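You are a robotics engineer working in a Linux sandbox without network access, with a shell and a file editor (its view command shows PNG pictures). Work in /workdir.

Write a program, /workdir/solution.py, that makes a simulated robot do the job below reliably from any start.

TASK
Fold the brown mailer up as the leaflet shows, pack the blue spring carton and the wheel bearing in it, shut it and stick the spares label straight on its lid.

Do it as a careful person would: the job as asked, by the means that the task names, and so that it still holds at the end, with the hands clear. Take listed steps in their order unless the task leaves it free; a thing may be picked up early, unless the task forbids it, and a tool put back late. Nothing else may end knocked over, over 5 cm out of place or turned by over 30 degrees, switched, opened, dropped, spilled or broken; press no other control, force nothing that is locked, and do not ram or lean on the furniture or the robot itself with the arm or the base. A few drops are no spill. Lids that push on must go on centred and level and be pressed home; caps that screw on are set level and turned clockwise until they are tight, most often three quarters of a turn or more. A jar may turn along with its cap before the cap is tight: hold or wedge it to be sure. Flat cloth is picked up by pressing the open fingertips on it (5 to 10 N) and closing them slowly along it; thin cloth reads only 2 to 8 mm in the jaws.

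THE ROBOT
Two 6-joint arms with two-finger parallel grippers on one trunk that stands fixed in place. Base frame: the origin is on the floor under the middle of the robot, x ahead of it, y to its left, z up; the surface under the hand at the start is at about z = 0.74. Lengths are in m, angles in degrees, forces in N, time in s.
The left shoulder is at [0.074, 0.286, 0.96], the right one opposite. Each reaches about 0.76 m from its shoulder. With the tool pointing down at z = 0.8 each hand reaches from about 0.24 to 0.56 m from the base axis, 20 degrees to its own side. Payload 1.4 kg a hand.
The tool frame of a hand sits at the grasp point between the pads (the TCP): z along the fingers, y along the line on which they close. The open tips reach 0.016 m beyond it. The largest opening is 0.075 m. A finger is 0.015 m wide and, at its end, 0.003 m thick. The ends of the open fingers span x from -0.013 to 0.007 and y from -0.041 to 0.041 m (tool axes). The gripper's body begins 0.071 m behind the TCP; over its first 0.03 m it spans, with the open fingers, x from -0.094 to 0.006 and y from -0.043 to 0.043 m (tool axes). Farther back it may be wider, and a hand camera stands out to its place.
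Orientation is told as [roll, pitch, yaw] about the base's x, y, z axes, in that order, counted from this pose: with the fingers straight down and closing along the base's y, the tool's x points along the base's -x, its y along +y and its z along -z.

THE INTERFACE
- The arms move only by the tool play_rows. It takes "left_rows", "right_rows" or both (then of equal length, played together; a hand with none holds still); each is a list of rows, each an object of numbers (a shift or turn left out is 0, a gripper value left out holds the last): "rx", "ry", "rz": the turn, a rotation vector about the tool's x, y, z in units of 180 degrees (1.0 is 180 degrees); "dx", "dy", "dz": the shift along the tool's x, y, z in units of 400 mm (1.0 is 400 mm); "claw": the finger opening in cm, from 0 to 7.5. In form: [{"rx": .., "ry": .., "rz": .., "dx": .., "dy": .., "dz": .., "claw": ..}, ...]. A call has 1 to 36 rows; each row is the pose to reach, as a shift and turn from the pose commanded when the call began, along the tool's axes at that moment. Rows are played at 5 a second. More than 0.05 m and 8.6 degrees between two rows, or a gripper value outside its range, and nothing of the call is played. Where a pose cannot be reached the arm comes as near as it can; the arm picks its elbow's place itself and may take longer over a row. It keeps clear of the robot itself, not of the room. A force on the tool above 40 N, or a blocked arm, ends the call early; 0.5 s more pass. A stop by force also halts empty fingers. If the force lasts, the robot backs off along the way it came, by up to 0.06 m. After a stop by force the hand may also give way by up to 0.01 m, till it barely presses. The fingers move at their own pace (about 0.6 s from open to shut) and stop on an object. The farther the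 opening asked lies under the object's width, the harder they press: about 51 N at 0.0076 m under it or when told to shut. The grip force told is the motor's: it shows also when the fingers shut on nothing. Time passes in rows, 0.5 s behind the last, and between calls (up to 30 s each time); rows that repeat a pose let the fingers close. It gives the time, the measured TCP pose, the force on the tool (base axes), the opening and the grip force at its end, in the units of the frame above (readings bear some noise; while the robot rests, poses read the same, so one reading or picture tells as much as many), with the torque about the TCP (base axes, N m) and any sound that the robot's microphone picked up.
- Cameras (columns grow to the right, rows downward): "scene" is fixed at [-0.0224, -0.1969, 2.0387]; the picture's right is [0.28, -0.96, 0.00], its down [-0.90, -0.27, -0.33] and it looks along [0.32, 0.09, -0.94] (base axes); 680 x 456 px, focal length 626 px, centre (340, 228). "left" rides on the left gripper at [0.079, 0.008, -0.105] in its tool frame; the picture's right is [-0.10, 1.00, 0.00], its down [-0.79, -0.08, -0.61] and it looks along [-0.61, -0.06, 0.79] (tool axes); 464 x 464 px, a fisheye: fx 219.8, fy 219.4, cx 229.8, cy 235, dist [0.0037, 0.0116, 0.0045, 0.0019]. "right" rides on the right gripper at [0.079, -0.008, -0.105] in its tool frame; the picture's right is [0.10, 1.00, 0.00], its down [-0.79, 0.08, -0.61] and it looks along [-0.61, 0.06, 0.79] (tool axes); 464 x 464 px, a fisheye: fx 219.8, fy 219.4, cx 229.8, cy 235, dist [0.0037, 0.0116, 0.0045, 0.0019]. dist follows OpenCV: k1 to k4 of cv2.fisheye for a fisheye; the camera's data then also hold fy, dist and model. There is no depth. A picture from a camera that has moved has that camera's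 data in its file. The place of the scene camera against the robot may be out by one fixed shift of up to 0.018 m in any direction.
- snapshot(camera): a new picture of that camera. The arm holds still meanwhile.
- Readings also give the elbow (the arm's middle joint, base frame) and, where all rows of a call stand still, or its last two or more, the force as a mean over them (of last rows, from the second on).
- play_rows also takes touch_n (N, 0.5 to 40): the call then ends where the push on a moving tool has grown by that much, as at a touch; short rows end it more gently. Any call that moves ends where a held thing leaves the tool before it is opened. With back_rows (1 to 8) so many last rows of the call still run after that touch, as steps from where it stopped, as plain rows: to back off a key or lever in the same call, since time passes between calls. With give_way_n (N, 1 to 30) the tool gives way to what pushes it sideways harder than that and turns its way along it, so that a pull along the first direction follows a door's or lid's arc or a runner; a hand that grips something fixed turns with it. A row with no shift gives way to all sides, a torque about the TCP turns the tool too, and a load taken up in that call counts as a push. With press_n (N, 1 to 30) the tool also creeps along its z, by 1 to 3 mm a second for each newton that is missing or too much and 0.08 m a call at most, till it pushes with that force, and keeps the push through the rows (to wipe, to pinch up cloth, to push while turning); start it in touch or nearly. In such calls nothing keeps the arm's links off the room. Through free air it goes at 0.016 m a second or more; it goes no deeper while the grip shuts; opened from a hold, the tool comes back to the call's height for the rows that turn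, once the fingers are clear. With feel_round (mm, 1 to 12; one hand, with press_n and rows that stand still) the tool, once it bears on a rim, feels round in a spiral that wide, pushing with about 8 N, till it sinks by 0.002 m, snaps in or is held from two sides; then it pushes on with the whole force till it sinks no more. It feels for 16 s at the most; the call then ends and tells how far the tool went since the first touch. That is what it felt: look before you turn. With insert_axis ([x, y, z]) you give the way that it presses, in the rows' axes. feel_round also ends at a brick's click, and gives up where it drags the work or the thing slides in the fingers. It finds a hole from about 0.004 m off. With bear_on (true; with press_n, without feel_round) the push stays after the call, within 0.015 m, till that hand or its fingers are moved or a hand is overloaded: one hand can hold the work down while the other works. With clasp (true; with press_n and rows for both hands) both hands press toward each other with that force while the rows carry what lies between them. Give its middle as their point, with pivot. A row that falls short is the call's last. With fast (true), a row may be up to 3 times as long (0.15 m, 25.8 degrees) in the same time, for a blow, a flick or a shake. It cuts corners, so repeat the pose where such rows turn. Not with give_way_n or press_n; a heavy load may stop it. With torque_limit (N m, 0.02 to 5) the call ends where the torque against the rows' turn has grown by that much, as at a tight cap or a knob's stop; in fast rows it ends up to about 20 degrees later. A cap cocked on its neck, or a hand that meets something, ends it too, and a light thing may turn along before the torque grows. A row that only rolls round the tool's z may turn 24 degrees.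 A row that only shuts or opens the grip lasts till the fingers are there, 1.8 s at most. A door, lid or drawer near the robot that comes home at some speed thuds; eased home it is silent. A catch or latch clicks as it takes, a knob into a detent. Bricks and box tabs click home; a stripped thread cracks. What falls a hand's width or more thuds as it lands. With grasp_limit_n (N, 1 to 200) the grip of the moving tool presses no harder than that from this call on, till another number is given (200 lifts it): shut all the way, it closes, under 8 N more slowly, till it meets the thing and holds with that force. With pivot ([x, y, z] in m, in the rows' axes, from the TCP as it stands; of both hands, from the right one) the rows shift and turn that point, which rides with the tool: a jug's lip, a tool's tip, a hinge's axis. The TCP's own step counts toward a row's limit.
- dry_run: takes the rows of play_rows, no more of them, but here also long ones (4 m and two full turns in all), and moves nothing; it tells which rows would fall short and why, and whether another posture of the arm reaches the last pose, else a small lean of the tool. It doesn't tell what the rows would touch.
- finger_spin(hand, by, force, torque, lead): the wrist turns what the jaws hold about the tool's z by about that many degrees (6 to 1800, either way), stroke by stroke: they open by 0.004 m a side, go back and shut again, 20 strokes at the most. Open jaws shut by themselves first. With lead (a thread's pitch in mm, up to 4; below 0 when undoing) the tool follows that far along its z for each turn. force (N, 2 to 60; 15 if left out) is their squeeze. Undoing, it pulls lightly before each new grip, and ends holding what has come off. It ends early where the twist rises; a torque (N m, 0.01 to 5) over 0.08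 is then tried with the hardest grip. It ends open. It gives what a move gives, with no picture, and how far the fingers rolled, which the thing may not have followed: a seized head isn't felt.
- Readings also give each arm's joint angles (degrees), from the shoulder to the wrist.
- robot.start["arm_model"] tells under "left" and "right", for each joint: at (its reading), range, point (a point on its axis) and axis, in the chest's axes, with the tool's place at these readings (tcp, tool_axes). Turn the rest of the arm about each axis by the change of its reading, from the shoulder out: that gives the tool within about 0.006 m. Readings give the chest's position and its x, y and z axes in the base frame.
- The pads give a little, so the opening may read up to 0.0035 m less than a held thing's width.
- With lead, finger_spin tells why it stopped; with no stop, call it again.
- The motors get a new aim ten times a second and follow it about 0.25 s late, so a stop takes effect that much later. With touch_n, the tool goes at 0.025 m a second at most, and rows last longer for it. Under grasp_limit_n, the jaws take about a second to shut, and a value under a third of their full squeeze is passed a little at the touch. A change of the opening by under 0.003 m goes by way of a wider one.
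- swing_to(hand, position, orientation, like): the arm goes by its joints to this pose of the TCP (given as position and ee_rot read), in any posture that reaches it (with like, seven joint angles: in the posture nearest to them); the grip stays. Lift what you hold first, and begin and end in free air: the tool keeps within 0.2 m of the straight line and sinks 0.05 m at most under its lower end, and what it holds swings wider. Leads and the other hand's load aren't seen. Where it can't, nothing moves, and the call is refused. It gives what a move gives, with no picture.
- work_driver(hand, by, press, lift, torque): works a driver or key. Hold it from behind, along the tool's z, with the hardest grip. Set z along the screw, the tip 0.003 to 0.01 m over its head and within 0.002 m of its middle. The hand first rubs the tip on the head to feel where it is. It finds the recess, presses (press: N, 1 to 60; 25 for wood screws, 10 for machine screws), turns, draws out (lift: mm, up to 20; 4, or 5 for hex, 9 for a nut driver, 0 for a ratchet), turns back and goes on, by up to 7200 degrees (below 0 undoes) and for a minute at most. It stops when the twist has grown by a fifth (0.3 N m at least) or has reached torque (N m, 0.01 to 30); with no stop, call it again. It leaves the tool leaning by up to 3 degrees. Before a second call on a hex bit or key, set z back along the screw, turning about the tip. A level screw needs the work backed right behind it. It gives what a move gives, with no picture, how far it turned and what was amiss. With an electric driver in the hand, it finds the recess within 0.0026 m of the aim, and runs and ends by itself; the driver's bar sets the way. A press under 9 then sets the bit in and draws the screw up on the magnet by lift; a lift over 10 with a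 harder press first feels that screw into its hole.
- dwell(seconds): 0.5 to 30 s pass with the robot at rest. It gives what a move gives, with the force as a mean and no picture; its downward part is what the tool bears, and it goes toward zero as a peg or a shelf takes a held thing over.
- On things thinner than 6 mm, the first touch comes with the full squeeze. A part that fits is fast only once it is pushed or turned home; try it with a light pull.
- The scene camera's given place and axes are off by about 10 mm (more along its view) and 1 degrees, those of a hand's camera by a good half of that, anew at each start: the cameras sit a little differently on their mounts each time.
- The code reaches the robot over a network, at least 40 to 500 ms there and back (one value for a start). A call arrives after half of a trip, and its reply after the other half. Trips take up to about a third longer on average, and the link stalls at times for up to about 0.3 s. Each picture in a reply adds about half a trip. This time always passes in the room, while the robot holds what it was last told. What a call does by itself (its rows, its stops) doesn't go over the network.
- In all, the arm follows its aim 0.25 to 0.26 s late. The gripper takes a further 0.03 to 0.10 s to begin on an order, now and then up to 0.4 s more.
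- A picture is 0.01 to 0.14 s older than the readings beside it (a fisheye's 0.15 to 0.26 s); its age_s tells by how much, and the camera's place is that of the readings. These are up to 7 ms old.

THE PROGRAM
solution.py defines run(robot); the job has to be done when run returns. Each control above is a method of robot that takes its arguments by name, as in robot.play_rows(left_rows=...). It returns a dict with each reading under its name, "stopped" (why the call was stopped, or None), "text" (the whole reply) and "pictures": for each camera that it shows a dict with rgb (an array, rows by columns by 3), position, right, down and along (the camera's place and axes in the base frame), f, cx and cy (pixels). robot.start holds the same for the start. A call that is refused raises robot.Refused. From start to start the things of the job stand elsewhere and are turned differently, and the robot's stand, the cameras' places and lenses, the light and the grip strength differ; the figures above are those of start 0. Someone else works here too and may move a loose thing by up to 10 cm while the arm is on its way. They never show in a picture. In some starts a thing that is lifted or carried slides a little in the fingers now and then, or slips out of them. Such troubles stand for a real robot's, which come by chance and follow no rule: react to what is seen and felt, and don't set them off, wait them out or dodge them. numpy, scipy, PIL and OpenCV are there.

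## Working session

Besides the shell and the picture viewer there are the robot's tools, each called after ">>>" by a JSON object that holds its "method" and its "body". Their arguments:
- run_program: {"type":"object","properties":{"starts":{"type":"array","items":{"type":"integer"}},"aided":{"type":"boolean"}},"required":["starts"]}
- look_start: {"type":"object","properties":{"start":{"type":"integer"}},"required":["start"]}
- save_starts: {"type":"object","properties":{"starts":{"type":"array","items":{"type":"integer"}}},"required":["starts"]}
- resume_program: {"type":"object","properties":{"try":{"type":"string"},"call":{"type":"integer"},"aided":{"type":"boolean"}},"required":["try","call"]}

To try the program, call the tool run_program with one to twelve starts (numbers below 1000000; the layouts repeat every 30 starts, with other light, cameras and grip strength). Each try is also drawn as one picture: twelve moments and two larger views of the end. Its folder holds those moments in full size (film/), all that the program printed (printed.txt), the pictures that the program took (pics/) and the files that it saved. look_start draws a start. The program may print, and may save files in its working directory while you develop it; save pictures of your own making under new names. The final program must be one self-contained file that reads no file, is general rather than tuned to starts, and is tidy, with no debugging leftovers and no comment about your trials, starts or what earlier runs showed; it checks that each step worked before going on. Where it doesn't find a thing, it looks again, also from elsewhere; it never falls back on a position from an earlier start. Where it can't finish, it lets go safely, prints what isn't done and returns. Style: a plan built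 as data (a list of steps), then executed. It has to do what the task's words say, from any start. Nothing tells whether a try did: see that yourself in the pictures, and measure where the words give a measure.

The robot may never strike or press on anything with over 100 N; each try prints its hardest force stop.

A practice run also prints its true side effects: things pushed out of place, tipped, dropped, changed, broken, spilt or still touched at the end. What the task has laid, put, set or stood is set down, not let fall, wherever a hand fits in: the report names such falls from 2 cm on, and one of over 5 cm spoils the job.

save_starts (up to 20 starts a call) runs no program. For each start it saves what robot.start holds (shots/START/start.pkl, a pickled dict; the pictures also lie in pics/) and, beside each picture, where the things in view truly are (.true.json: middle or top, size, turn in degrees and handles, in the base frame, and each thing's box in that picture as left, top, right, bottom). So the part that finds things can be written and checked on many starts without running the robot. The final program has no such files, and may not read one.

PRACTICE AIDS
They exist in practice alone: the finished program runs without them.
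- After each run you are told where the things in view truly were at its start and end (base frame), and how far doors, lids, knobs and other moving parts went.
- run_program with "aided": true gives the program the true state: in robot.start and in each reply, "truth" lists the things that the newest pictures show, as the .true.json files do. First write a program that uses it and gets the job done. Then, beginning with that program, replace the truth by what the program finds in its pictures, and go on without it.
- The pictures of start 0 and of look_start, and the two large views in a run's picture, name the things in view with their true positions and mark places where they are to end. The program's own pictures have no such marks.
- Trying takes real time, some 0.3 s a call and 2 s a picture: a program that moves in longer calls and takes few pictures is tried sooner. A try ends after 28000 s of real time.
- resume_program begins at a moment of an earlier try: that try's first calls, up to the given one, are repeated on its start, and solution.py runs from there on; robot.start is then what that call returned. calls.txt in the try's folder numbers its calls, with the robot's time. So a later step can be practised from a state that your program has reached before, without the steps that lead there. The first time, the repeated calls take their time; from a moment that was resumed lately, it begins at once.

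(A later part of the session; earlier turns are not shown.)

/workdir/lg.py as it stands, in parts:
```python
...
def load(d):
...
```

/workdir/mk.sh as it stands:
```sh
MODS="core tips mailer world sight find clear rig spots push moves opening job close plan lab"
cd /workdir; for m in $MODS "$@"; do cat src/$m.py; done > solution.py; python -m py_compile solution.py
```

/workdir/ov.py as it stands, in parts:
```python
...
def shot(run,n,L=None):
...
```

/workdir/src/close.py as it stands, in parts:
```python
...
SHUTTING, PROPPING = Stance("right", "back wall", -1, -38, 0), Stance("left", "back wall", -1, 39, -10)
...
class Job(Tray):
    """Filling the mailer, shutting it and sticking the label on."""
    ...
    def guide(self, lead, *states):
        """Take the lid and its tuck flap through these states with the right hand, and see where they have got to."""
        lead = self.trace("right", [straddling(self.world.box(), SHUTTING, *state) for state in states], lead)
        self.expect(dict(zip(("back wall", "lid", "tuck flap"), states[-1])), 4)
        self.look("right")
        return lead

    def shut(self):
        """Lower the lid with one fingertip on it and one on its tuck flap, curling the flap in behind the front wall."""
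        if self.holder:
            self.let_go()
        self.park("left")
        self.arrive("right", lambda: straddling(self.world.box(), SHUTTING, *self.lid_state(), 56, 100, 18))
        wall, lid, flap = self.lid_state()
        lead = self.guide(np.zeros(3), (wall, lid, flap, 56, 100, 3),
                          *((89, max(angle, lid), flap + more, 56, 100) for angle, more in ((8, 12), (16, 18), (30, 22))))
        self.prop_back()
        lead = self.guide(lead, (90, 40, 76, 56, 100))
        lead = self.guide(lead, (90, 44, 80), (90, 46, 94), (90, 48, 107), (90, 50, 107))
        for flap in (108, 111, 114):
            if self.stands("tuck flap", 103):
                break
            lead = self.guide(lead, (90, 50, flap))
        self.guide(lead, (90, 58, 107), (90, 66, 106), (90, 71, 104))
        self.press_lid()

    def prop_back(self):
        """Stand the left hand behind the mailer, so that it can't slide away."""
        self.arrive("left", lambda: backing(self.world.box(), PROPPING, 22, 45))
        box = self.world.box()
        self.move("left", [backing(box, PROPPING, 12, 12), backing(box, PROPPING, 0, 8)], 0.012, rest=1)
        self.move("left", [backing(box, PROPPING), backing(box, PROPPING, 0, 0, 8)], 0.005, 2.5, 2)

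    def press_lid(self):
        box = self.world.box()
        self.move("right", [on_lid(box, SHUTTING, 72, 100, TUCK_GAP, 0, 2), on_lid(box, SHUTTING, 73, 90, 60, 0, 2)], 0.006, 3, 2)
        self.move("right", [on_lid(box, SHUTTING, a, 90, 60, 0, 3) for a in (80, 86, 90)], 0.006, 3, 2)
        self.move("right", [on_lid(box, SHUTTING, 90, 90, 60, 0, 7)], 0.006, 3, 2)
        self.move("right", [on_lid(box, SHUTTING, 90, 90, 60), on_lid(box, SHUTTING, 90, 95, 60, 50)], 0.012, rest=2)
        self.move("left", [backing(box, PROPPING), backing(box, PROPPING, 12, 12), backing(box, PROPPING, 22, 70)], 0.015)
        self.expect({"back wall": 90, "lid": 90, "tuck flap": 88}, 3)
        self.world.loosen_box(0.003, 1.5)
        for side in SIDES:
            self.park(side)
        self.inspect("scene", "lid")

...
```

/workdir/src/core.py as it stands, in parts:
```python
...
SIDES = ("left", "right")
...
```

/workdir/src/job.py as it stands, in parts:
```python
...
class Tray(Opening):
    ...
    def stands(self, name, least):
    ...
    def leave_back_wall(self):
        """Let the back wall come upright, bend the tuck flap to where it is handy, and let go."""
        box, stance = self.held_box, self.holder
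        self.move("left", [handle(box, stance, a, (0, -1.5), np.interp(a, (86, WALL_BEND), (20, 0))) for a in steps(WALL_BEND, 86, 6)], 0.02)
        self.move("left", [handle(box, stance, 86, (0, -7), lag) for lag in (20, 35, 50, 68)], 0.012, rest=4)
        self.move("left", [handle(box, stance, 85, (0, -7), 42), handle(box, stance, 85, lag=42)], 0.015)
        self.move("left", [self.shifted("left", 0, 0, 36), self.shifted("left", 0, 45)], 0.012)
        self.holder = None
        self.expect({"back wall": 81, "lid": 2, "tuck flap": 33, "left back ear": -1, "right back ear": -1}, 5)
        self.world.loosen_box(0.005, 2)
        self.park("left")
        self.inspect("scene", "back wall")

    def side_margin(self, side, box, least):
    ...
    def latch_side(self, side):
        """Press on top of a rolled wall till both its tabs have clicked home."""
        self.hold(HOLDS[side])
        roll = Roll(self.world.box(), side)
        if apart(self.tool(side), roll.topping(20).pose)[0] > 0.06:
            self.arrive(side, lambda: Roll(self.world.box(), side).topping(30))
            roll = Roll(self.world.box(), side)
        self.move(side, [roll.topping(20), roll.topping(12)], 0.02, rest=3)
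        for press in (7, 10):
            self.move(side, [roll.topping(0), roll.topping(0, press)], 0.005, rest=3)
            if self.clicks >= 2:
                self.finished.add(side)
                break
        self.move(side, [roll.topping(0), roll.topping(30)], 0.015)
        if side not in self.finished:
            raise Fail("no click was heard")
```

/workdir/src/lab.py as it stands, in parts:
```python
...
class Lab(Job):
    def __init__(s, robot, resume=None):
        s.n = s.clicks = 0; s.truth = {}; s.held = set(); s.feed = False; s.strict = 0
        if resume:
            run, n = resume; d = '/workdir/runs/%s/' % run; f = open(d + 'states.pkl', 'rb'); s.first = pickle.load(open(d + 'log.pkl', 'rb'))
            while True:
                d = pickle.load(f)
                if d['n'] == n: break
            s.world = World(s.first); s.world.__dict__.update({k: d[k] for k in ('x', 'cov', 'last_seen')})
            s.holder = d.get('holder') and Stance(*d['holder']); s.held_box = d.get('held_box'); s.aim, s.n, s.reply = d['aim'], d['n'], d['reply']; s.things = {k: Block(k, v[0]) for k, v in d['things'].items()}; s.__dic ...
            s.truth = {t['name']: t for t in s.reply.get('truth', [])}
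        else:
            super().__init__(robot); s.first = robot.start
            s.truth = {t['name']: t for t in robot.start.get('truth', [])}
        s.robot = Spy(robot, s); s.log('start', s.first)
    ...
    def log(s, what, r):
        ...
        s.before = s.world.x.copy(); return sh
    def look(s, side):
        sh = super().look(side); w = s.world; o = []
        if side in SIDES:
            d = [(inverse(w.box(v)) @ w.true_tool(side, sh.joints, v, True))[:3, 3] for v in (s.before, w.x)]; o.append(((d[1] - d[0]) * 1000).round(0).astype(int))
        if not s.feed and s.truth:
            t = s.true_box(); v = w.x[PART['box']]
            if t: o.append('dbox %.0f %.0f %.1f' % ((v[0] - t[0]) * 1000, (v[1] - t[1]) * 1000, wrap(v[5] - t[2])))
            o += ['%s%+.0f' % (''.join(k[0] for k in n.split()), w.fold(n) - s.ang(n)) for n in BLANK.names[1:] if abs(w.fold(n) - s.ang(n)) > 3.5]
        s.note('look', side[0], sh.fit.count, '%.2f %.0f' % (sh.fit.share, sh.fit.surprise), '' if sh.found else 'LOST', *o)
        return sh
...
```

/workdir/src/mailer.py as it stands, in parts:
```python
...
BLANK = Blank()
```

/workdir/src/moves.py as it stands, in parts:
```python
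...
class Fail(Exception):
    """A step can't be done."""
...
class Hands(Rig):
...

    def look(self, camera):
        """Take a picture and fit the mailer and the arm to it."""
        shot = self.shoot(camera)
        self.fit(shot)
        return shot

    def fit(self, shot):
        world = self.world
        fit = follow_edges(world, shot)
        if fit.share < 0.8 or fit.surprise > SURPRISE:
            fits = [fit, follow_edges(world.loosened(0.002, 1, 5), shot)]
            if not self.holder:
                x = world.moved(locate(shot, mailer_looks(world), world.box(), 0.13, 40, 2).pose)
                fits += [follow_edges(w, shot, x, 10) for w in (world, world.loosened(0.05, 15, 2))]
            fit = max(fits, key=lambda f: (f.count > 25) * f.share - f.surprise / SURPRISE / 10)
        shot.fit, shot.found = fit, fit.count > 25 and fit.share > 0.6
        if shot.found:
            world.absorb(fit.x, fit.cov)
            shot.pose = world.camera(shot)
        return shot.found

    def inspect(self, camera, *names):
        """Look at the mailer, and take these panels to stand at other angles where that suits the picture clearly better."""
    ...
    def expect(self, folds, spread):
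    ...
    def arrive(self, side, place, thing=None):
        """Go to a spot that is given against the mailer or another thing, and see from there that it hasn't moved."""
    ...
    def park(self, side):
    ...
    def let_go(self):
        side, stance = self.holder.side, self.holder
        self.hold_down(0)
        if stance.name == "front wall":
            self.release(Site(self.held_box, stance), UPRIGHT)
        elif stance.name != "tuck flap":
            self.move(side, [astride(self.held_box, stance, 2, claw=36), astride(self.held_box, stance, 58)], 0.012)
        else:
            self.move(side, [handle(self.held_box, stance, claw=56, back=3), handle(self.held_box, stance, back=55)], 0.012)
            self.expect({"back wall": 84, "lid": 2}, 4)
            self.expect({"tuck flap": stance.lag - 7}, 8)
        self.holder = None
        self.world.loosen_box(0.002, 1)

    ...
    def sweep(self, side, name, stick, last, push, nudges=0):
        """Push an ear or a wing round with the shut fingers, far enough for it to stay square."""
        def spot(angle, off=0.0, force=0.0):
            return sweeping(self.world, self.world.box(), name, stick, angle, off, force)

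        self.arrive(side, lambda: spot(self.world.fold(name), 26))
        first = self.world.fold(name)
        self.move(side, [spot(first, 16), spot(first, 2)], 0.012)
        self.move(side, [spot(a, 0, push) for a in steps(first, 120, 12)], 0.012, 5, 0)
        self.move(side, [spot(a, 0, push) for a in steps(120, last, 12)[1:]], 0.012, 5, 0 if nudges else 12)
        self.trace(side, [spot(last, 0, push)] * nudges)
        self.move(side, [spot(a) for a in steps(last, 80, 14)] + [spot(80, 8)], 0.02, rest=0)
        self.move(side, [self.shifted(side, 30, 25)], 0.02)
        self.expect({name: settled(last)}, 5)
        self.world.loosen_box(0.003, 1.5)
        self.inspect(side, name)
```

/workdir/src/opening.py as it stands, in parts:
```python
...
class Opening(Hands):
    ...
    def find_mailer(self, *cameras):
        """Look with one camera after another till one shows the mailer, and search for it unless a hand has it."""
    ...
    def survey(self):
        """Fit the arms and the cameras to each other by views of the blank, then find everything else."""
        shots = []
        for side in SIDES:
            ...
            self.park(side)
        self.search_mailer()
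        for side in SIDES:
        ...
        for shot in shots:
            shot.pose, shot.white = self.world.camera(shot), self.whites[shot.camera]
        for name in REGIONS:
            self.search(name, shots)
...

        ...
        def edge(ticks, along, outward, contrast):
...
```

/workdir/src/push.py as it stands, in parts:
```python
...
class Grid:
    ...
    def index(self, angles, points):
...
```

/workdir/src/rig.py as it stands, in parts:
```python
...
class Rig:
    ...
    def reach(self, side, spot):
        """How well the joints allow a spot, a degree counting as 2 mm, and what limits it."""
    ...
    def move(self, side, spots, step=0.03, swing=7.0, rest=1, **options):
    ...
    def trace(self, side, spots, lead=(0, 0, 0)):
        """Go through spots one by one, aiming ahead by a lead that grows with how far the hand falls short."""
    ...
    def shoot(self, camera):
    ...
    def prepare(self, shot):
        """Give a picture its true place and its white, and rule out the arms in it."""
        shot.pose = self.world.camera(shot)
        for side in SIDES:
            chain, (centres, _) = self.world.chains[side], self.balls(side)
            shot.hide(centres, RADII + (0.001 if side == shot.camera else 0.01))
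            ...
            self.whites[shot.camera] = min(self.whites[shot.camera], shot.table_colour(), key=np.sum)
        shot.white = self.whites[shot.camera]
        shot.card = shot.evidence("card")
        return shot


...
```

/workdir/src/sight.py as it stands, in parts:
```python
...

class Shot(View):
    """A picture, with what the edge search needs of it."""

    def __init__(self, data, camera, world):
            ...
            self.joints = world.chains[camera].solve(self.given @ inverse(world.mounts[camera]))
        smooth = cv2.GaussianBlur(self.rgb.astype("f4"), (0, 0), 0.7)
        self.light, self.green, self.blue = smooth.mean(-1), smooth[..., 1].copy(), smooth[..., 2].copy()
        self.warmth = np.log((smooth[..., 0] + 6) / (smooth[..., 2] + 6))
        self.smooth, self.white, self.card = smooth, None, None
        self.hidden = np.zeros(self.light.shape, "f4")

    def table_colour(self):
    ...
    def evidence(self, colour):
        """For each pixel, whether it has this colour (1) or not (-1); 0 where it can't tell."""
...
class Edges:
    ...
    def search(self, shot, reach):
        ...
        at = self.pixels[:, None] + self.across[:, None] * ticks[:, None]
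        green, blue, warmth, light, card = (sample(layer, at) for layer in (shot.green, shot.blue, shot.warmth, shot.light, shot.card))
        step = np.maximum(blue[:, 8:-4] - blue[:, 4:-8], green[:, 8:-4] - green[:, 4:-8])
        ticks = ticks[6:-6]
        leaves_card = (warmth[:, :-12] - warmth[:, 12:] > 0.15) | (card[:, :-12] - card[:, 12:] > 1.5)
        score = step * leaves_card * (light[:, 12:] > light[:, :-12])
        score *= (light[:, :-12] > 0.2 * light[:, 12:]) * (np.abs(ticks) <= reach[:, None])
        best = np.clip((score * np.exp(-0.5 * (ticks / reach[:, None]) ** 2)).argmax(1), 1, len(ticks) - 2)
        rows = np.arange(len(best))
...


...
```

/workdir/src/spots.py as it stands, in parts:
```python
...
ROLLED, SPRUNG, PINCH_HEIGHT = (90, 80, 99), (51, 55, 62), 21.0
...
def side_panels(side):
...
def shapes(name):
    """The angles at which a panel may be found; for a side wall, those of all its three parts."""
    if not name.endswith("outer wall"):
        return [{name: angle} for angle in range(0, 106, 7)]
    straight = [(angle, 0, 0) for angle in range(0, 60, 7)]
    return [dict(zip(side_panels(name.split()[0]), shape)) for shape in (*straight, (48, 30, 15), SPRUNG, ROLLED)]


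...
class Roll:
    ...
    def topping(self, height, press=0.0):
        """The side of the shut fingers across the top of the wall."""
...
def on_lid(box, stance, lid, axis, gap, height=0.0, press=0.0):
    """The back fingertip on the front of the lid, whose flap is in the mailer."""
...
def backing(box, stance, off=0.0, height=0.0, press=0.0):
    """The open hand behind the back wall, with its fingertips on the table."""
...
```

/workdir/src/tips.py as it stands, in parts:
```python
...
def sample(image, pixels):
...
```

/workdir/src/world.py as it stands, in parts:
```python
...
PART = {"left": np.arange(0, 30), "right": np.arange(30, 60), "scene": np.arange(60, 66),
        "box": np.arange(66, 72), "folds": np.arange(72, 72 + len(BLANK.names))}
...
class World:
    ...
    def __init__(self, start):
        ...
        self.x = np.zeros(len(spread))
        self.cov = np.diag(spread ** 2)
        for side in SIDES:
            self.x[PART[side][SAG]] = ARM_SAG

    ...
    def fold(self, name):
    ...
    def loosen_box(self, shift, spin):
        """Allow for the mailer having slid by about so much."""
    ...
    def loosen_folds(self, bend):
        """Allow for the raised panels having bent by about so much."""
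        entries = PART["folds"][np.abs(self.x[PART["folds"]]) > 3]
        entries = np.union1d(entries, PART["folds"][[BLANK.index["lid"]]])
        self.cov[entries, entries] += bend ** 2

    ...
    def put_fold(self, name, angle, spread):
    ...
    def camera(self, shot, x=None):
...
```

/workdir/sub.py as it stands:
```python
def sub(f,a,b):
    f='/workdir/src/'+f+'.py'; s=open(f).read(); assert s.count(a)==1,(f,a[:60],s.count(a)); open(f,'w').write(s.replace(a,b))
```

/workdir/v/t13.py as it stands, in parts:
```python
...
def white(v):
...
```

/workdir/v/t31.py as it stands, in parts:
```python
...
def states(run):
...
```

```bash
cd /workdir && cat > e9.py <<'E'
from sub import sub
sub('sight','''        smooth = cv2.GaussianBlur(self.rgb.astype("f4"), (0, 0), 0.7)
        self.light, self.green, self.blue = smooth.mean(-1), smooth[..., 1].copy(), smooth[..., 2].copy()
        self.warmth = np.log((smooth[..., 0] + 6) / (smooth[..., 2] + 6))
        self.smooth, self.white, self.card = smooth, None, None
        self.hidden = np.zeros(self.light.shape, "f4")
''','''        self.smooth = cv2.GaussianBlur(self.rgb.astype("f4"), (0, 0), 0.7)
        self.light, self.blue = self.smooth.mean(-1), self.smooth[..., 2].copy()
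        self.hidden = np.zeros(self.light.shape, "f4")
        self.white = self.redness = self.paleness = self.card = None

    def balance(self, white):
        """Take this colour for the table's. Card is redder than that even in shadow, and paleness rises at its edge."""
        red, green, _ = np.moveaxis((self.smooth + 4) / (white + 4), -1, 0).astype("f4")
        self.white, self.redness = white, np.log(red / green)
        self.paleness = self.blue + CHROMA * float(white.mean()) * (green - red)
        self.card = self.evidence("card")
''')
sub('sight','''class Shot(View):''','''CHROMA = 3.0


class Shot(View):''')
sub('sight','''        green, blue, warmth, light, card = (sample(layer, at) for layer in (shot.green, shot.blue, shot.warmth, shot.light, shot.card))
        step = np.maximum(blue[:, 8:-4] - blue[:, 4:-8], green[:, 8:-4] - green[:, 4:-8])
        ticks = ticks[6:-6]
        leaves_card = (warmth[:, :-12] - warmth[:, 12:] > 0.15) | (card[:, :-12] - card[:, 12:] > 1.5)
        score = step * leaves_card * (light[:, 12:] > light[:, :-12])
        score *= (light[:, :-12] > 0.2 * light[:, 12:]) * (np.abs(ticks) <= reach[:, None])
''','''        paleness, redness, light = (sample(layer, at) for layer in (shot.paleness, shot.redness, shot.light))
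        ticks, step = ticks[6:-6], paleness[:, 8:-4] - paleness[:, 4:-8]
        inner, outer, contrast = redness[:, 1:-11], redness[:, 11:-1], light[:, 12:] / (light[:, :-12] + 1)
        score = step * (inner > 0.11) * (outer < np.minimum(inner - 0.07, 0.15)) * (contrast > 0.6) * (contrast < 5)
        score *= np.abs(ticks) <= reach[:, None]
''')
sub('rig','''        shot.white = self.whites[shot.camera]
        shot.card = shot.evidence("card")
''','''        shot.balance(self.whites[shot.camera])
''')
sub('opening','''            shot.pose, shot.white = self.world.camera(shot), self.whites[shot.camera]
''','''            shot.pose = self.world.camera(shot)
            shot.balance(self.whites[shot.camera])
''')
E
python e9.py; cat > v/t44.py <<'E'
import sys,pickle,numpy as np
np.set_printoptions(suppress=True,linewidth=200,precision=2)
for tag in sys.argv[1:]:
    if tag=='-v': continue
    A,B=(pickle.load(open('/workdir/v/res_%s_%d.pkl'%(tag,s),'rb')) for s in (0,7))
    for cams in (('scene',),('left','right')):
        I=[i for i,a in enumerate(A) if a['cam'] in cams and a['count']>25]
        d=np.array([np.linalg.norm((A[i]['rel']-B[i]['rel'])[:3,:3]@np.linalg.inv(A[i]['rel'])[:3,3]+(A[i]['rel']-B[i]['rel'])[:3,3])*1000 for i in I])
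        # drift of the error against the run's running median
        dev=[]
        for i in I:
            J=[j for j in range(max(0,i-8),min(len(A),i+9)) if A[j]['run']==A[i]['run']]; dev.append(np.linalg.norm((A[i]['e']-np.median([A[j]['e'] for j in J],0))[:2]))
        dev=np.array(dev); sh=np.array([A[i]['share'] for i in I]); fe=np.array([A[i]['fe'] for i in I])
        print(tag,cams[0],len(I),'count %.0f share p5/50 %.2f %.2f'%(np.mean([A[i]['count'] for i in I]),*np.percentile(sh,(5,50))),'| shifted: p50/90 %.1f %.1f >3: %d'%(*np.percentile(d,(50,90)),(d>3).sum()),
              '| dev p50/90 %.1f %.1f >5: %d'%(*np.percentile(dev,(50,90)),(dev>5).sum()),'| fold p50/90 %.1f %.1f >8: %d'%(*np.percentile(fe,(50,90)),(fe>8).sum()))
        if '-v' in sys.argv: print('   ',[(A[i]['run'][:3]+A[i]['run'][9:],A[i]['n'],round(k)) for i,k in zip(I,d) if k>4.5]); print('   dev',[(A[i]['run'][:3]+A[i]['run'][9:],A[i]['n'],round(k)) for i,k in zip(I,dev) if k>5])
E
export OMP_NUM_THREADS=1 OPENBLAS_NUM_THREADS=1; python v/t43.py new 0 & python v/t43.py new 7; wait;  python v/t44.py old new -v
```

```text
old scene 131 count 166 share p5/50 0.93 0.99 | shifted: p50/90 0.1 1.2 >3: 2 | dev p50/90 0.7 1.8 >5: 1 | fold p50/90 2.2 11.1 >8: 21
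    [('0444', 388, 7), ('0444', 410, 7)]
   dev [('0444', 417, 8)]
old left 487 count 110 share p5/50 0.81 0.96 | shifted: p50/90 0.3 2.4 >3: 39 | dev p50/90 1.1 2.8 >5: 15 | fold p50/90 1.1 7.7 >8: 39
    [('0440', 337, 9), ('0440', 355, 15), ('0440', 376, 14), ('0440', 431, 8), ('0440', 433, 11), ('0444', 395, 8), ('04418', 67, 6), ('04418', 274, 8), ('04418', 292, 12), ('04418', 305, 5), ('04418', 316, 13), ('04418', 334, 7), ('04418', 360, 6), ('04418', 366, 7), ('04418', 371, 7), ('0425', 284, 13), ('0425', 302, 12), ('0425', 324, 12), ('0425', 363, 11), ('0425', 382, 7), ('0425', 384, 7), ('0421', 112, 6), ('0421', 276, 7), ('0421', 294, 6), ('0421', 315, 11), ('0421', 324, 18), ('04414', 226, 7), ('0446', 87, 17), ('04212', 315, 11), ('04212', 334, 7)]
   dev [('0440', 431, 6), ('0444', 30, 6), ('0444', 419, 13), ('04418', 67, 6), ('04418', 371, 13), ('0425', 363, 7), ('0425', 384, 6), ('04414', 47, 6), ('04414', 49, 5), ('04414', 61, 6), ('0442', 47, 5), ('0442', 50, 5), ('0442', 62, 5), ('0442', 103, 5), ('04212', 315, 11)]
new scene 131 count 170 share p5/50 0.94 0.99 | shifted: p50/90 0.1 0.9 >3: 0 | dev p50/90 0.6 1.7 >5: 0 | fold p50/90 2.2 11.0 >8: 20
    []
   dev []
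new left 488 count 127 share p5/50 0.86 0.97 | shifted: p50/90 0.3 1.3 >3: 17 | dev p50/90 1.1 2.8 >5: 12 | fold p50/90 1.1 7.4 >8: 32
    [('0440', 134, 9), ('0440', 431, 10), ('0440', 433, 5), ('04418', 355, 8), ('04418', 371, 6), ('0425', 363, 5), ('0425', 384, 8), ('0421', 112, 7), ('0421', 359, 5), ('0442', 103, 11)]
   dev [('0440', 138, 7), ('0440', 431, 6), ('0444', 30, 6), ('04418', 371, 9), ('0425', 363, 7), ('0425', 384, 6), ('04414', 47, 5), ('04414', 49, 5), ('04414', 61, 6), ('0442', 47, 5), ('0442', 50, 5), ('0442', 62, 5)]
```

```bash
cd /workdir && export OMP_NUM_THREADS=1 OPENBLAS_NUM_THREADS=1; echo "CHROMA=1.8" > v/c2.py; python v/t43.py c2 0 v/c2.py & python v/t43.py c2 7 v/c2.py; wait; python v/t44.py c2; python - <<'E'
import pickle,numpy as np
np.set_printoptions(suppress=True,linewidth=200,precision=2)
O=pickle.load(open('v/res_old_0.pkl','rb'))
for tag in('new','c2'):
  N=pickle.load(open('v/res_%s_0.pkl'%tag,'rb'))
  for name,sel in(('flat',lambda a:a['n']<100),('late',lambda a:a['n']>150)):
    for cam in('scene','left','right'):
        d=np.array([(n['rel']-o['rel'])[:3,3]*1000 for o,n in zip(O,N) if o['cam']==cam and sel(o) and o['count']>25]); print(tag,name,cam,len(d),np.median(d,0),np.percentile(np.abs(d),90,axis=0))
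E
```

```text
c2 scene 131 count 170 share p5/50 0.94 0.99 | shifted: p50/90 0.1 0.9 >3: 0 | dev p50/90 0.6 1.7 >5: 0 | fold p50/90 2.2 11.0 >8: 20
c2 left 488 count 127 share p5/50 0.86 0.97 | shifted: p50/90 0.3 1.3 >3: 17 | dev p50/90 1.1 2.8 >5: 12 | fold p50/90 1.1 7.4 >8: 32
new flat scene 1 [ 0.5  -0.71  0.73] [0.5  0.71 0.73]
new flat left 143 [-0.09  0.08 -0.02] [0.63 0.63 0.3 ]
new flat right 10 [ 0.07  0.06 -0.11] [0.39 0.28 0.25]
new late scene 115 [-0.04 -0.05  0.03] [0.67 0.47 0.19]
new late left 123 [-0.09 -0.1  -0.  ] [1.15 1.01 0.62]
new late right 107 [-0.02 -0.09 -0.01] [1.09 1.   0.54]
c2 flat scene 1 [ 0.5  -0.71  0.73] [0.5  0.71 0.73]
c2 flat left 143 [-0.09  0.08 -0.02] [0.63 0.63 0.3 ]
c2 flat right 10 [ 0.07  0.06 -0.11] [0.39 0.28 0.25]
c2 late scene 115 [-0.04 -0.05  0.03] [0.67 0.47 0.19]
c2 late left 123 [-0.09 -0.1  -0.  ] [1.15 1.01 0.62]
c2 late right 107 [-0.02 -0.09 -0.01] [1.09 1.   0.54]
```

```bash
cd /workdir && cat src/opening.py
```

```text
# ------------------------------------------- finding the things and making room

# Where each thing is searched for at first: the middle of a region and how far it reaches in x and y.
REGIONS = {"carton": ((0.46, 0.15), (0.32, 0.6)), "bearing": ((0.46, 0.15), (0.32, 0.6)), "feeder": ((0.48, -0.27), (0.27, 0.3)),
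           "leaflet": ((0.72, 0.05), (0.2, 0.38))}
LOOKOUTS = [(0.36, 0.1, 0.98, -20, -15), (0.36, 0.36, 0.98, 10, -15), (0.46, 0.14, 1.0, -10, -40), (0.44, 0.44, 1.0, 20, -35)]
STATIONS = sorted(product((0.34, 0.355, 0.37, 0.4, 0.43, 0.46), (0.06, 0.09, 0.12, 0.15, 0.18, 0.21), (-27, -20, -12, -4)),
                  key=lambda p: np.linalg.norm(np.subtract(p, (0.4, 0.14, -18)) * (1, 1, 0.002)))
CARRY_HEIGHT = 35

Load = namedtuple("Load", "name grip origin")


def lookout(side, x, y, z, yaw, pitch, roll=0):
    sign = -SIGN[side]
    return Spot(frame(attitude(sign * yaw, pitch, sign * roll), (x, sign * y, z)))


class Opening(Hands):
    """Looking round, and getting the loose things and the flat blank to where the hands can work."""

    def pictures(self):
        """Pictures from one place after another, for as long as something is searched for."""
        yield self.shoot("scene")
        free = [side for side in SIDES if not self.holder or self.holder.side != side]
        for side in free:
            self.park(side)
        yield self.shoot("scene")
        for side in free:
            for place in LOOKOUTS:
                if self.travel(side, lookout(side, *place)):
                    yield self.shoot(side)
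            self.park(side)

    def see(self, name, shot, anywhere=False):
        """Take a thing's place from a picture, if it shows there."""
        middle, reach = REGIONS[name]
        searches = [(self.things[name].pose, 0.13)] if name in self.things else []
        for pose, reach in searches + [(frame(None, (*middle, TABLE + LOOKS[name].height)), reach)] * anywhere:
            found = locate(shot, LOOKS[name], pose, reach)
            if found.agreement > 0.8 and found.score > 0.45:
                self.things[name] = Block(name, found.pose)
                return True
        return False

    def search(self, name, shots=()):
        if not any(self.see(name, shot, True) for shot in chain(shots, self.pictures())):
            raise Fail(f"the {name} isn't to be seen")

    def search_mailer(self):
        for shot in self.pictures():
            guess, swing = placed(0.42, 0, heading(self.world.box())), 50 if self.has_station() else None
            found = locate(shot, mailer_looks(self.world), guess, (0.22, 0.35), swing, 2)
            if found.agreement > 0.75:
                self.world.put_box(*found.pose[:2, 3], heading(found.pose), 0.05, 5)
                if self.fit(shot):
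                    return
        raise Fail("the mailer isn't to be seen")

    def find_mailer(self, *cameras):
        """Look with one camera after another till one shows the mailer, and search for it unless a hand has it."""
        if not any(self.look(camera).found for camera in (*cameras, "scene")) and not self.holder:
            self.search_mailer()

    def survey(self):
        """Fit the arms and the cameras to each other by views of the blank, then find everything else."""
        shots = []
        for side in SIDES:
            self.world.see_fingertips(Shot(self.robot.start["pictures"][side], side, self.world))
            self.park(side)
        self.search_mailer()
        for side in SIDES:
            x, y, _ = carry(self.world.box(), BALANCE)
            for ahead, *rest in ((0, 0.94, -25, -8), (0.02, 0.89, 20, -20, -20)):
                self.go(side, lookout(side, np.clip(x + ahead, 0.34, 0.45), np.clip(0.125 - SIGN[side] * y, 0, 0.3), *rest), 3)
                shots.append(self.look(side))
            self.park(side)
        shots = [self.look("scene"), self.shoot("left"), self.shoot("right"), *shots]
        for shot in shots:
            shot.pose = self.world.camera(shot)
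            shot.balance(self.whites[shot.camera])
        for name in REGIONS:
            self.search(name, shots)
        self.map_table(shots)
        self.station = need(self.choose([placed(*p) for p in STATIONS], self.station_margin, 0.0125), "there is no room to fold")

    def has_station(self):
        return self.station is not None

    def is_finished(self, part):
        return part in self.finished

    def is_at(self, place):
        return place in self.places and np.less(apart(self.world.box(), self.places[place]), (0.025, 9)).all()

    def clear_hands(self):
        """Put a carried item back, let go of the mailer and park the hands."""
        if self.load:
            with suppress(Fail):
                self.put(self.load.origin)
        if self.load:
            below = self.tool("left") @ inverse(self.load.grip)
            self.set_down(frame(turn(UP, heading(below)), (*below[:2, 3], self.load.origin[2, 3])))
        for side in SIDES[::-1] if self.holder and self.holder.side == "left" else SIDES:
            self.back_off(side)
        self.holder = None

    def recover(self, panels):
        self.clear_hands()
        if self.has_station():
            self.review(panels)

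    def review(self, panels):
        """See again where everything is, and how the panels stand that were being worked on."""
        self.world.loosen_box(0.005, 2)
        self.world.loosen_folds(4)
        shot = self.inspect("scene", *panels)
        if not shot.found:
            self.search_mailer()
            shot = self.inspect("scene", *panels)
        for name in REGIONS:
            if name in self.things:
                self.see(name, shot)
            elif name not in self.finished:
                self.search(name, [shot])

    def map_table(self, shots):
        """Find the table's near left corner, which the room's wall stands beside."""
        def edge(ticks, along, outward, contrast):
            points = spatial(np.add.outer(ticks, along * 1j) * outward)
            rises = np.hstack([shot.rise(points, 0.012 * spatial(np.complex128(outward), 0)) for shot in shots])
            return next((tick for tick, row in zip(ticks, rises) if (row < -contrast).sum() > 10 + (row >= -contrast).sum()), ticks[-1]) + 0.012

        near = -edge(np.arange(-0.4, -0.15, 0.003), np.arange(-0.5, 0.55, 0.01), -1, 0.1)
        left = edge(np.arange(0.5, 0.8, 0.003), -np.arange(near, 0.8, 0.01), 1j, 0.3)
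        self.things["wall"] = Block("wall", placed(near, left, 0))

    def station_margin(self, box, least):
        """The room for raising the front and back walls at this place, once the items are out of the way."""
        with self.without(*ITEMS):
            return self.worst(least, lambda: self.fits([box]), lambda: (self.on_table(box[:3, 3]) - 0.04, "table's edge"),
                              lambda: self.back_way(box, least)[1], lambda: self.front_margin(box, least))

    def is_at_station(self):
        box = self.world.box()
        near = np.less(apart(box, self.station), (0.03, 10)).all()
        return self.world.fold("back wall") >= 12 or (near and self.station_margin(box, 0.002)[0] > 0.002)

    def elbow_room(self, points):
        """How far points on the table are from where the mailer and the hands will be."""
        hand = self.balls_at("left", Site(self.station, Stance("left", "tuck flap", 1, -30, 0)).on(LOWEST, 74, claw=SCOOP_GAP))[0]
        low = hand[:, 2] - RADII < TABLE + 0.04
        taken = np.vstack([carry(box, BLANK.points[::3]) for box in (self.station, placed(*SIDE_PLACES["right"][0]))] + [hand[low]])
        room = cdist(points[:, :2], taken[:, :2]) - np.r_[np.zeros(len(taken) - low.sum()), RADII[low]]
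        inner = np.linalg.norm(points[:, :2] - carry(self.station, BALANCE)[:2], axis=1) - 0.2
        return np.min([room.min(1), inner, points[:, 1] - 0.25], 0)

    def is_aside(self, name):
        return name in self.places and apart(self.things[name].pose, self.places[name])[0] < 0.02

    def grip_for(self, name, pitches, goals=lambda yaw: [], awkward=False):
        """A grip in which the left hand can take an item and bring it to the goals; if need be an awkward one."""
        thing = self.things[name]
        bearing = np.degrees(np.angle(planar(thing.pose[:3, 3] - self.world.chains["left"].points[0])))
        yaws = sorted(range(0, 360, 180 if name == "carton" else 15), key=lambda a: abs(wrap(heading(thing.pose) + a - bearing)))

        def judge(grip, least):
            spots = [Spot(pose @ grip_on(name, *grip), claw=0.074 if pose is thing.pose else ITEMS[name][1], touch=())
                     for pose in (thing.pose, raised(thing.pose, 50), *goals(grip[0]))]
            return self.margin("left", spots, None, least)

        grips = list(product(yaws[:13], pitches))
        if awkward and name == "carton":
            grips += [(yaw + skew, pitch, short, roll) for roll in (0, 11, -11) for skew in (0, 20, -20) for short in (0, 0.022)
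                      for yaw, pitch in grips]
        with self.without(name):
            return self.choose(grips, judge, 0.012)

    def free_place(self, name, grip):
        """A place on the table, out of the way, where the left hand can set an item down and take it again for packing."""
        points = spatial(np.add.outer(np.arange(0.2, 0.75, 0.01), 1j * np.arange(0.2, 0.75, 0.01)).ravel(), TABLE + LOOKS[name].height)
        others = np.min([b.distance(points) for b in self.things.values() if b.name != name], 0)
        blank, shoulder = BLANK.distances(self.world.panels(), points).min(0), self.world.chains["left"].points[0]
        far = np.abs(planar(points - shoulder))
        worth = np.minimum(self.elbow_room(points), 0.11) + np.minimum(others - 0.09, 0) + 0.5 * np.minimum(blank, 0.1)
        worth = np.where((others > 0.05) & (blank > 0.05) & (self.on_table(points) > 0.045), worth - 0.15 * np.abs(far - 0.4), -1)

        def judge(pose, least):
            return self.margin("left", [Spot(pose @ g, claw=0.074, touch=()) for g in (grip, grip_on(name, yaw, PACK_PITCH))], None, least)

        yaw = heading(grip @ frame(DOWN))
        places = (frame(turn(UP, np.degrees(np.angle(planar(points[k] - shoulder))) + swivel - yaw), points[k])
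                  for k in np.argsort(-worth)[:600] if worth[k] > -1 for swivel in (0, -30))
        with self.without(name):
            return need(self.choose(places, judge, 0.02), f"there is no free place for the {name}")

    def take(self, name, grip):
        """Lift an item with the left hand."""
        self.arrive("left", lambda: Spot(raised(self.things[name].pose, 55) @ grip, claw=0.074), name)
        pose = self.things.pop(name).pose
        self.move("left", [Spot(raised(pose, 35) @ grip), Spot(pose @ grip)], 0.008, rest=2)
        self.move("left", [Spot(pose @ grip, claw=0)], rest=5, grasp_limit_n=ITEM_SQUEEZE)
        self.load = Load(name, grip, pose)
        self.move("left", [self.shifted("left", CARRY_HEIGHT)], 0.015)
        self.check_load()

    def bring(self, pose):
        """Carry the held item to a pose, and see there how it sits in the fingers."""
        name, grip, _ = self.load
        arrived = self.travel("left", Spot(pose @ grip))
        self.check_load()
        if not arrived:
            raise Fail(f"the {name} can't be brought to its place")
        shot = self.look("left")
        found = locate(shot, LOOKS[name], self.tool("left") @ inverse(grip), 0.025, 20)
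        if found.agreement > 0.75 and found.score > 0.35:
            self.load = self.load._replace(grip=inverse(found.pose) @ self.tool("left"))

    def check_load(self):
        name = self.load.name
        if abs(self.gap("left") - ITEMS[name][1]) > 0.008:
            self.load = None
            raise Fail(f"the {name} isn't in the hand")

    def set_down(self, pose):
        """Lower the held item onto a place and open the fingers a little."""
        name, grip, _ = self.load
        self.check_load()
        self.move("left", [Spot(raised(pose, 12) @ grip)], 0.015, rest=0)
        self.move("left", [Spot(pose @ grip, force=(0, 0, -2))], 0.005, rest=2)
        self.move("left", [Spot(pose @ grip, claw=ITEMS[name][1] + 0.009)], rest=3, grasp_limit_n=200)
        self.load = None

    def put(self, pose):
        name = self.load.name
        self.bring(raised(pose, CARRY_HEIGHT))
        self.set_down(pose)
        self.move("left", [self.shifted("left", 55)], 0.015)
        self.things[name] = Block(name, pose)
        self.see(name, self.shoot("left"))

    def put_aside(self, name):
        """Leave an item where it is if it is out of the way and handy there, else move it."""
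        place = self.things[name].pose[None, :3, 3]
        if self.elbow_room(place)[0] < 0.025 + ITEMS[name][0] / 2 or self.grip_for(name, (PACK_PITCH,)) is None:
            self.move_aside(name)
        self.places[name] = self.things[name].pose

    def move_aside(self, name):
        grip = need(self.grip_for(name, (-22, PACK_PITCH, -10, -45, 5), awkward=True), f"the left hand can't get at the {name}")
        place = self.free_place(name, grip_on(name, *grip))
        self.park("right")
        self.take(name, grip_on(name, *grip))
        self.put(place)

    def drag_way(self, box, goal):
        """How the left hand can draw the blank to the goal by its tuck flap: its stance and the places on the way."""
        def places(swerve):
            return [frame(None, (swerve * np.sin(np.pi * s), 0, 0)) @ blend(box, goal, s) for s in np.linspace(0, 1, 7)[1:]]

        def judge(way, least):
            stance, path = way
            spots = [Site(box, stance).on(LOWEST, 76), *(Site(p, stance).on(50) for p in (box, *path[1::2])),
                     Site(goal, stance).on(80), Site(goal, stance).on(45, 76)]
            room = min(self.fits(path[:-1]), (self.on_table(np.array([carry(p, BALANCE) for p in path])).min() - 0.02, "table's edge"))
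            return self.worst(least, lambda: (room[0] + 0.008, room[1]), lambda: self.margin("left", spots, None, least))

        paths = [places(swerve) for swerve in (0, -0.03, 0.03, -0.06)]
        return self.choose(product(self.stances("tuck flap", (-25, -15, -35, -42), (0, 35, -35), ("left",)), paths), judge, 0.015)

    def within_reach(self):
        """Whether the left hand can get hold of the tuck flap and draw the blank to its station."""
        box = self.world.box()
        if not self.has_handle() and self.pick_up_way(box, "tuck flap", ("left",), 0.012, 0.01) is None:
            return False
        return self.is_at_station() or self.drag_way(box, self.station) is not None

    def has_handle(self):
        """Whether the tuck flap stands far enough off the table to be taken."""
        return self.world.fold("tuck flap") >= RAISED or self.world.fold("back wall") >= 12

    def next_push(self, plan):
        box, lying = self.world.box(), self.world.panels()[:, 2, 2] > 0.99

        def judge(spots, least):
            sliding_well = all(trails(self.world.chains[side], s, s.force / SLIDE_PRESS + UP) for s in (spots[3], spots[-3]))
            return self.margin(side, spots[1::2], None, least) if sliding_well else (-1.0, "friction")

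        for _, side, stroke, count in plan.options(box)[:150]:
            tips = carry(box, BALANCE + spatial(stroke.tips[:count + 1], 0))
            if lying[stroke.panel] and self.on_table(tips).min() > 0.02:
                attitudes = push_attitudes(self.world.chains[side], tips[count // 2], (0, 30, -30))
                axes = self.choose(attitudes, lambda a, least: judge(stroke.spots(box, a, count), least), 0.02, 0.008)
                if axes is not None:
                    return side, stroke, axes, count
        raise Fail("the blank can't be pushed any nearer")

    def push_blank(self):
        """Push the flat blank by its edge, stroke by stroke, till its tuck flap is within reach."""
        plan = None
        for _ in range(12):
            if self.within_reach():
                return
            plan = plan or PushPlan(self)
            side, stroke, axes, count = self.next_push(plan)
            self.park(other(side))
            self.arrive(side, lambda: stroke.spots(self.world.box(), axes, count)[0])
            box = self.world.box()
            spots = stroke.spots(box, axes, count)
            if self.move(side, spots[:3], 0.006, rest=0) and self.move(side, spots[3:-2], 0.0105):
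                self.move(side, spots[-2:], 0.015, rest=0)
            self.move(side, [self.shifted(side, 70)], rest=2)
            goal = stroke.after(box, count)
            self.world.put_box(*goal[:2, 3], heading(goal), 0.025, 10)
            self.find_mailer(side)
```

```bash
cd /workdir && cat > e10.py <<'E'
from sub import sub
sub('world','''        self.cov = np.diag(spread ** 2)
        for side in SIDES:
''','''        self.cov, self.locked = np.diag(spread ** 2), set()
        for side in SIDES:
''')
sub('world','''        """Allow for the raised panels having bent by about so much."""
        entries = PART["folds"][np.abs(self.x[PART["folds"]]) > 3]
        entries = np.union1d(entries, PART["folds"][[BLANK.index["lid"]]])
''','''        """Allow for the lid and the raised panels having bent by about so much, unless they are locked."""
        entries = PART["folds"][[name == "lid" or abs(self.fold(name)) > 3 and name not in self.locked for name in BLANK.names]]
''')
sub('job','''        self.move(side, [roll.topping(0), roll.topping(30)], 0.015)
        if side not in self.finished:
            raise Fail("no click was heard")
''','''        self.move(side, [roll.topping(0), roll.topping(30)], 0.015)
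        if side not in self.finished:
            raise Fail("no click was heard")
        self.expect(dict(zip(roll.names, (*ROLLED, 90, 90))), 0.3)
        self.world.locked.update(roll.names)
''')
sub('lab','''            s.truth = {t['name']: t for t in s.reply.get('truth', [])}
''','''            s.truth = {t['name']: t for t in s.reply.get('truth', [])}; s.world.locked = {n for k in SIDES if k in s.finished for n in side_panels(k)}
''')
sub('lab','''    def look(s, side):
        sh = super().look(side);''','''    def look(s, side, *a, **k):
        sh = super().look(side, *a, **k);''')
sub('moves','''    def look(self, camera):
        """Take a picture and fit the mailer and the arm to it."""
        shot = self.shoot(camera)
        self.fit(shot)
        return shot

    def fit(self, shot):
''','''    def look(self, camera, touching=False):
        """Take a picture and fit the mailer and the arm to it; unless a hand is on it, the mailer may be far from where it was."""
        shot = self.shoot(camera)
        self.fit(shot, touching)
        return shot

    def fit(self, shot, touching=False):
''')
sub('moves','''            if not self.holder:
                x = world.moved''','''            if not (touching or self.holder):
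                x = world.moved''')
sub('moves','fit.count > 25 and fit.share > 0.6','fit.count > 25 and fit.share > 0.68')
sub('moves','''            self.expect({"tuck flap": stance.lag - 7}, 8)
''','''            self.expect({"tuck flap": stance.lag - 7}, 8)
            self.world.loosen_box(0.006, 2)
''')
sub('spots','''    if not name.endswith("outer wall"):
        return [{name: angle} for angle in range(0, 106, 7)]
''','''    if not name.endswith("outer wall"):
        ajar = [{"lid": angle, "tuck flap": 48} for angle in range(21, 71, 7) if name == "lid"]
        return [{name: angle} for angle in range(0, 106, 7)] + ajar
''')
sub('close','''        self.expect(dict(zip(("back wall", "lid", "tuck flap"), states[-1])), 4)
        self.look("right")
''','''        for name, angle, spread in zip(("back wall", "lid", "tuck flap"), states[-1], (2, 4, 7)):
            self.world.put_fold(name, angle, spread)
        self.world.loosen_box(0.005, 1.5)
        self.look("right", touching=True)
''')
sub('close','''        self.park("left")
        self.arrive("right", lambda: straddling''','''        self.park("left")
        self.find_mailer()
        self.arrive("right", lambda: straddling''')
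sub('close','''        lead = self.guide(lead, (90, 40, 76, 56, 100))
        lead = self.guide(lead, (90, 44, 80), (90, 46, 94), (90, 48, 107), (90, 50, 107))
        for flap in (108, 111, 114):
            if self.stands("tuck flap", 103):
                break
            lead = self.guide(lead, (90, 50, flap))
        self.guide(lead, (90, 58, 107), (90, 66, 106), (90, 71, 104))
        self.press_lid()
''','''        lead = self.guide(lead, (90, 40, 76, 56, 100))
        lead = self.guide(lead, (90, 44, 80), (90, 46, 94))
        for flap in (107, 109, 112, 115):
            lead = self.guide(lead, (90, 48, flap), (90, 50, flap))
            if self.stands("tuck flap", 104):
                self.guide(lead, (90, 58, flap), (90, 66, flap - 1), (90, 71, flap - 3))
                self.press_lid()
                return
        raise Fail("the tuck flap doesn't curl in")
''')
sub('close','''        self.move("left", [backing(box, PROPPING, 12, 12), backing(box, PROPPING, 0, 8)], 0.012, rest=1)
        self.move("left", [backing(box, PROPPING), backing(box, PROPPING, 0, 0, 8)], 0.005, 2.5, 2)
''','''        self.move("left", [backing(box, PROPPING, 12, 14)], 0.012, rest=0)
        lead = self.trace("left", [backing(box, PROPPING, 0, 11)] * 3)
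        self.trace("left", [backing(box, PROPPING, 0, 0, 8)], lead * (0.5, 0.5, 0))
''')
sub('close','''        self.world.loosen_box(0.003, 1.5)
        for side in SIDES:
            self.park(side)
        self.inspect("scene", "lid")
''','''        self.world.loosen_box(0.005, 1.5)
        self.inspect("right", "lid")
        for side in SIDES:
            self.park(side)
        self.inspect("scene", "lid")
''')
sub('close','on_lid(box, SHUTTING, 90, 95, 60, 50)]','on_lid(box, SHUTTING, 90, 95, 60, 75)]')
E
python e10.py; cat > src/z6.py <<'E'
RESUME=lambda s:('044_start18',350)
STOP=7
if 0:
    _g=Job.guide
    def guide(x,lead,*states):
        if 'spoilt' in x.__dict__: return _g(x,lead,*states)
        lead=_g(x,lead,*[(s[0],s[1],min(s[2],85),*s[3:]) for s in states])
        if states[-1][2]>104: x.expect({'tuck flap':107},3)
        if states[-1][1]>70: x.spoilt=1
        return lead
    Lab.guide=guide
E
sh mk.sh z6
```

```text
(no output)
```

>>> {"method": "resume_program", "body": {"try": "044_start18", "call": 350, "aided": true}}

```text
start 18: the program ran to its end; ended at 889 s after 40 calls; force stops 0; side effects: none; picture: runs/051_start18/film.png
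truly, at the start (base frame, m): brown mailer middle [0.495, 0.038, 0.741], turned 42.0 degrees; blue spring carton middle [0.55, 0.482, 0.749], turned 146.0 degrees; brown mailer inside top [0.493, 0.041, 0.743], turned 42.0 degrees; wheel bearing middle [0.516, 0.337, 0.748], turned 46.0 degrees; spares label middle [0.425, -0.215, 0.815], turned -93.0 degrees; brown mailer tuck flap middle [0.328, 0.225, 0.741], turned to -0.0 degrees (shut 90.0, open 0.0); brown mailer lid middle [0.382, 0.165, 0.741], turned to -0.0 degrees (shut 90.0, open 0.0); brown mailer left lid wing middle [0.304, 0.097, 0.741], turned to 0.0 degrees (shut 90.0, open 0.0); brown mailer right lid wing middle [0.459, 0.234, 0.741], turned to 0.0 degrees (shut 90.0, open 0.0); brown mailer back wall middle [0.438, 0.102, 0.741], turned to -0.0 degrees (shut 90.0, open 0.0); brown mailer left back ear middle [0.353, 0.024, 0.741], turned to 0.0 degrees (shut 90.0, open 0.0); brown mailer right back ear middle [0.525, 0.177, 0.741], turned to 0.0 degrees (shut 90.0, open 0.0); label feeder middle [0.463, -0.217, 0.777], turned -93.0 degrees; brown mailer left outer wall middle [0.404, -0.044, 0.741], turned to -0.0 degrees (shut 90.0, open 0.0); brown mailer right outer wall middle [0.587, 0.119, 0.741], turned to -0.0 degrees (shut 90.0, open 0.0); brown mailer left wall top middle [0.379, -0.066, 0.741], turned to 0.0 degrees (shut 90.0, open 0.0)
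truly, at the end (base frame, m): spares label middle [0.425, -0.215, 0.815], turned -93.0 degrees; label feeder middle [0.463, -0.217, 0.777], turned -93.0 degrees; brown mailer left wall top middle [0.404, 0.105, 0.801], turned to 80.9 degrees (shut 90.0, open 0.0); brown mailer left outer wall middle [0.404, 0.108, 0.771], turned to 89.6 degrees (shut 90.0, open 0.0); brown mailer left inner wall middle [0.405, 0.101, 0.773], turned to 98.3 degrees (shut 90.0, open 0.0); brown mailer left lid wing middle [0.406, 0.097, 0.777], turned to 89.1 degrees (shut 90.0, open 0.0)
truly, parts that move: brown mailer tuck flap turns from 90 (shut) to 0 (open) degrees: -0 at the start, -0.9 to 117.6 on the way, 88.4 at the end; brown mailer lid turns from 90 (shut) to 0 (open) degrees: -0 at the start, -1.1 to 91.1 on the way, 91.1 at the end; brown mailer left lid wing turns from 90 (shut) to 0 (open) degrees: 0 at the start, 0 to 156.5 on the way, 89.1 at the end; brown mailer right lid wing turns from 90 (shut) to 0 (open) degrees: 0 at the start, 0 to 168.1 on the way, 95.6 at the end; brown mailer back wall turns from 90 (shut) to 0 (open) degrees: -0 at the start, -0.5 to 138.6 on the way, 91.3 at the end; brown mailer left back ear turns from 90 (shut) to 0 (open) degrees: 0 at the start, -6 to 164.2 on the way, 89.5 at the end; brown mailer right back ear turns from 90 (shut) to 0 (open) degrees: 0 at the start, -1.2 to 172 on the way, 89.5 at the end; brown mailer left outer wall turns from 90 (shut) to 0 (open) degrees: -0 at the start, -0.2 to 90.5 on the way, 89.6 at the end
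```

```bash
cd /workdir; cut -c1-140 runs/051_start18/notes.txt
```

```text
350 ## t810 shut the lid
351 hold_do L[-54 43 188]g2/60F[0 0 0] fw=85 bw=87 tf=50 lfe=90 lbe=90 low=90 lwt=81 liw=99 llw=89 rfe=90 rbe=90 row=90 rwt=81 riw=98 rlw=96
352 let_go L[-53 2 216]g56/0F[-1 1 0] bw=85 l=2
354 look s 156 0.99 2 dbox -7 5 0.8 rwt-8
356 look r 91 0.99 2 [0 -1 1] dbox -7 5 0.6 rwt-8
357 trace R[-1 71 197]g56/0F[-1 3 1] bw=87
358 trace R[-2 43 190]g56/0F[-1 4 2] l=10 tf=62
359 trace R[-1 26 178]g56/0F[-1 3 2] bw=89 l=14 tf=74
360 trace R[-1 2 157]g56/0F[-1 3 3] bw=91 l=24 tf=81
361 look r 78 0.97 8 [2 0 0] dbox -7 7 0.6 rwt-8
363 look l 44 0.96 1 [-1 -1 0] dbox -7 6 0.5 rwt-8
364 prop_ba L[3 134 9]g74/0F[-1 1 3]
365 trace L[3 132 12]g74/0F[0 4 2]
365 TIGHT l -4 left outer wall trace
366 trace L[7 124 12]g74/0F[-1 5 2]
366 TIGHT l -7 left outer wall trace
367 trace L[7 123 12]g74/0F[-1 5 2]
367 TIGHT l -2 left outer wall trace
368 trace L[6 123 6]g74/0F[-2 -2 16]
369 trace R[1 -15 136]g56/0F[-1 2 3] l=36 tf=84
370 look r 52 0.93 3 [0 -1 0] dbox -5 7 0.6 rwt-8
371 trace R[1 -22 127]g44/1F[2 -4 2] l=41 box 419 22 -84
372 trace R[3 -21 114]g44/2F[0 -1 4] l=47 tf=91
373 look r 54 0.98 4 [-5 -5 0] dbox -3 3 0.4 rwt-8
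374 trace R[-2 -18 107]g44/1F[0 -5 4] tf=110
375 trace R[-2 -17 103]g44/2F[-2 -1 3] l=50 tf=115
376 look r 59 0.95 3 [-1 0 0] dbox -2 3 0.6 rwt-8
377 trace R[-2 -20 99]g44/2F[-1 -2 2] l=54 tf=118
378 trace R[4 -21 87]g44/1F[-1 -1 2] l=60 box 424 19 -80
379 trace R[4 -23 82]g44/0F[0 -2 2] l=62
380 look r 44 0.98 7 [-3 -3 0] dbox -3 5 -0.2 tf-9 rwt-8
381 press_l R[-6 -43 90]g60/0F[1 -2 3] l=64 tf=100
382 press_l R[-6 -45 66]g60/1F[-1 1 2] l=84 tf=94
383 press_l R[-2 -52 59]g60/0F[0 0 6] l=91 tf=88 box 420 16 -80
384 press_l R[-1 -55 129]g60/0F[0 0 -1]
384 TIGHT l -6 joint 6 press_lid
385 press_l L[6 136 54]g73/0F[0 -2 0]
386 look r 71 0.97 3 [-1 6 -1] dbox -6 6 0.3 rwt-8
389 look s 119 0.99 1
390 look s 121 0.99 0
390 end l=89 tf=87 rfe=87 rwt=73
390 label None
```

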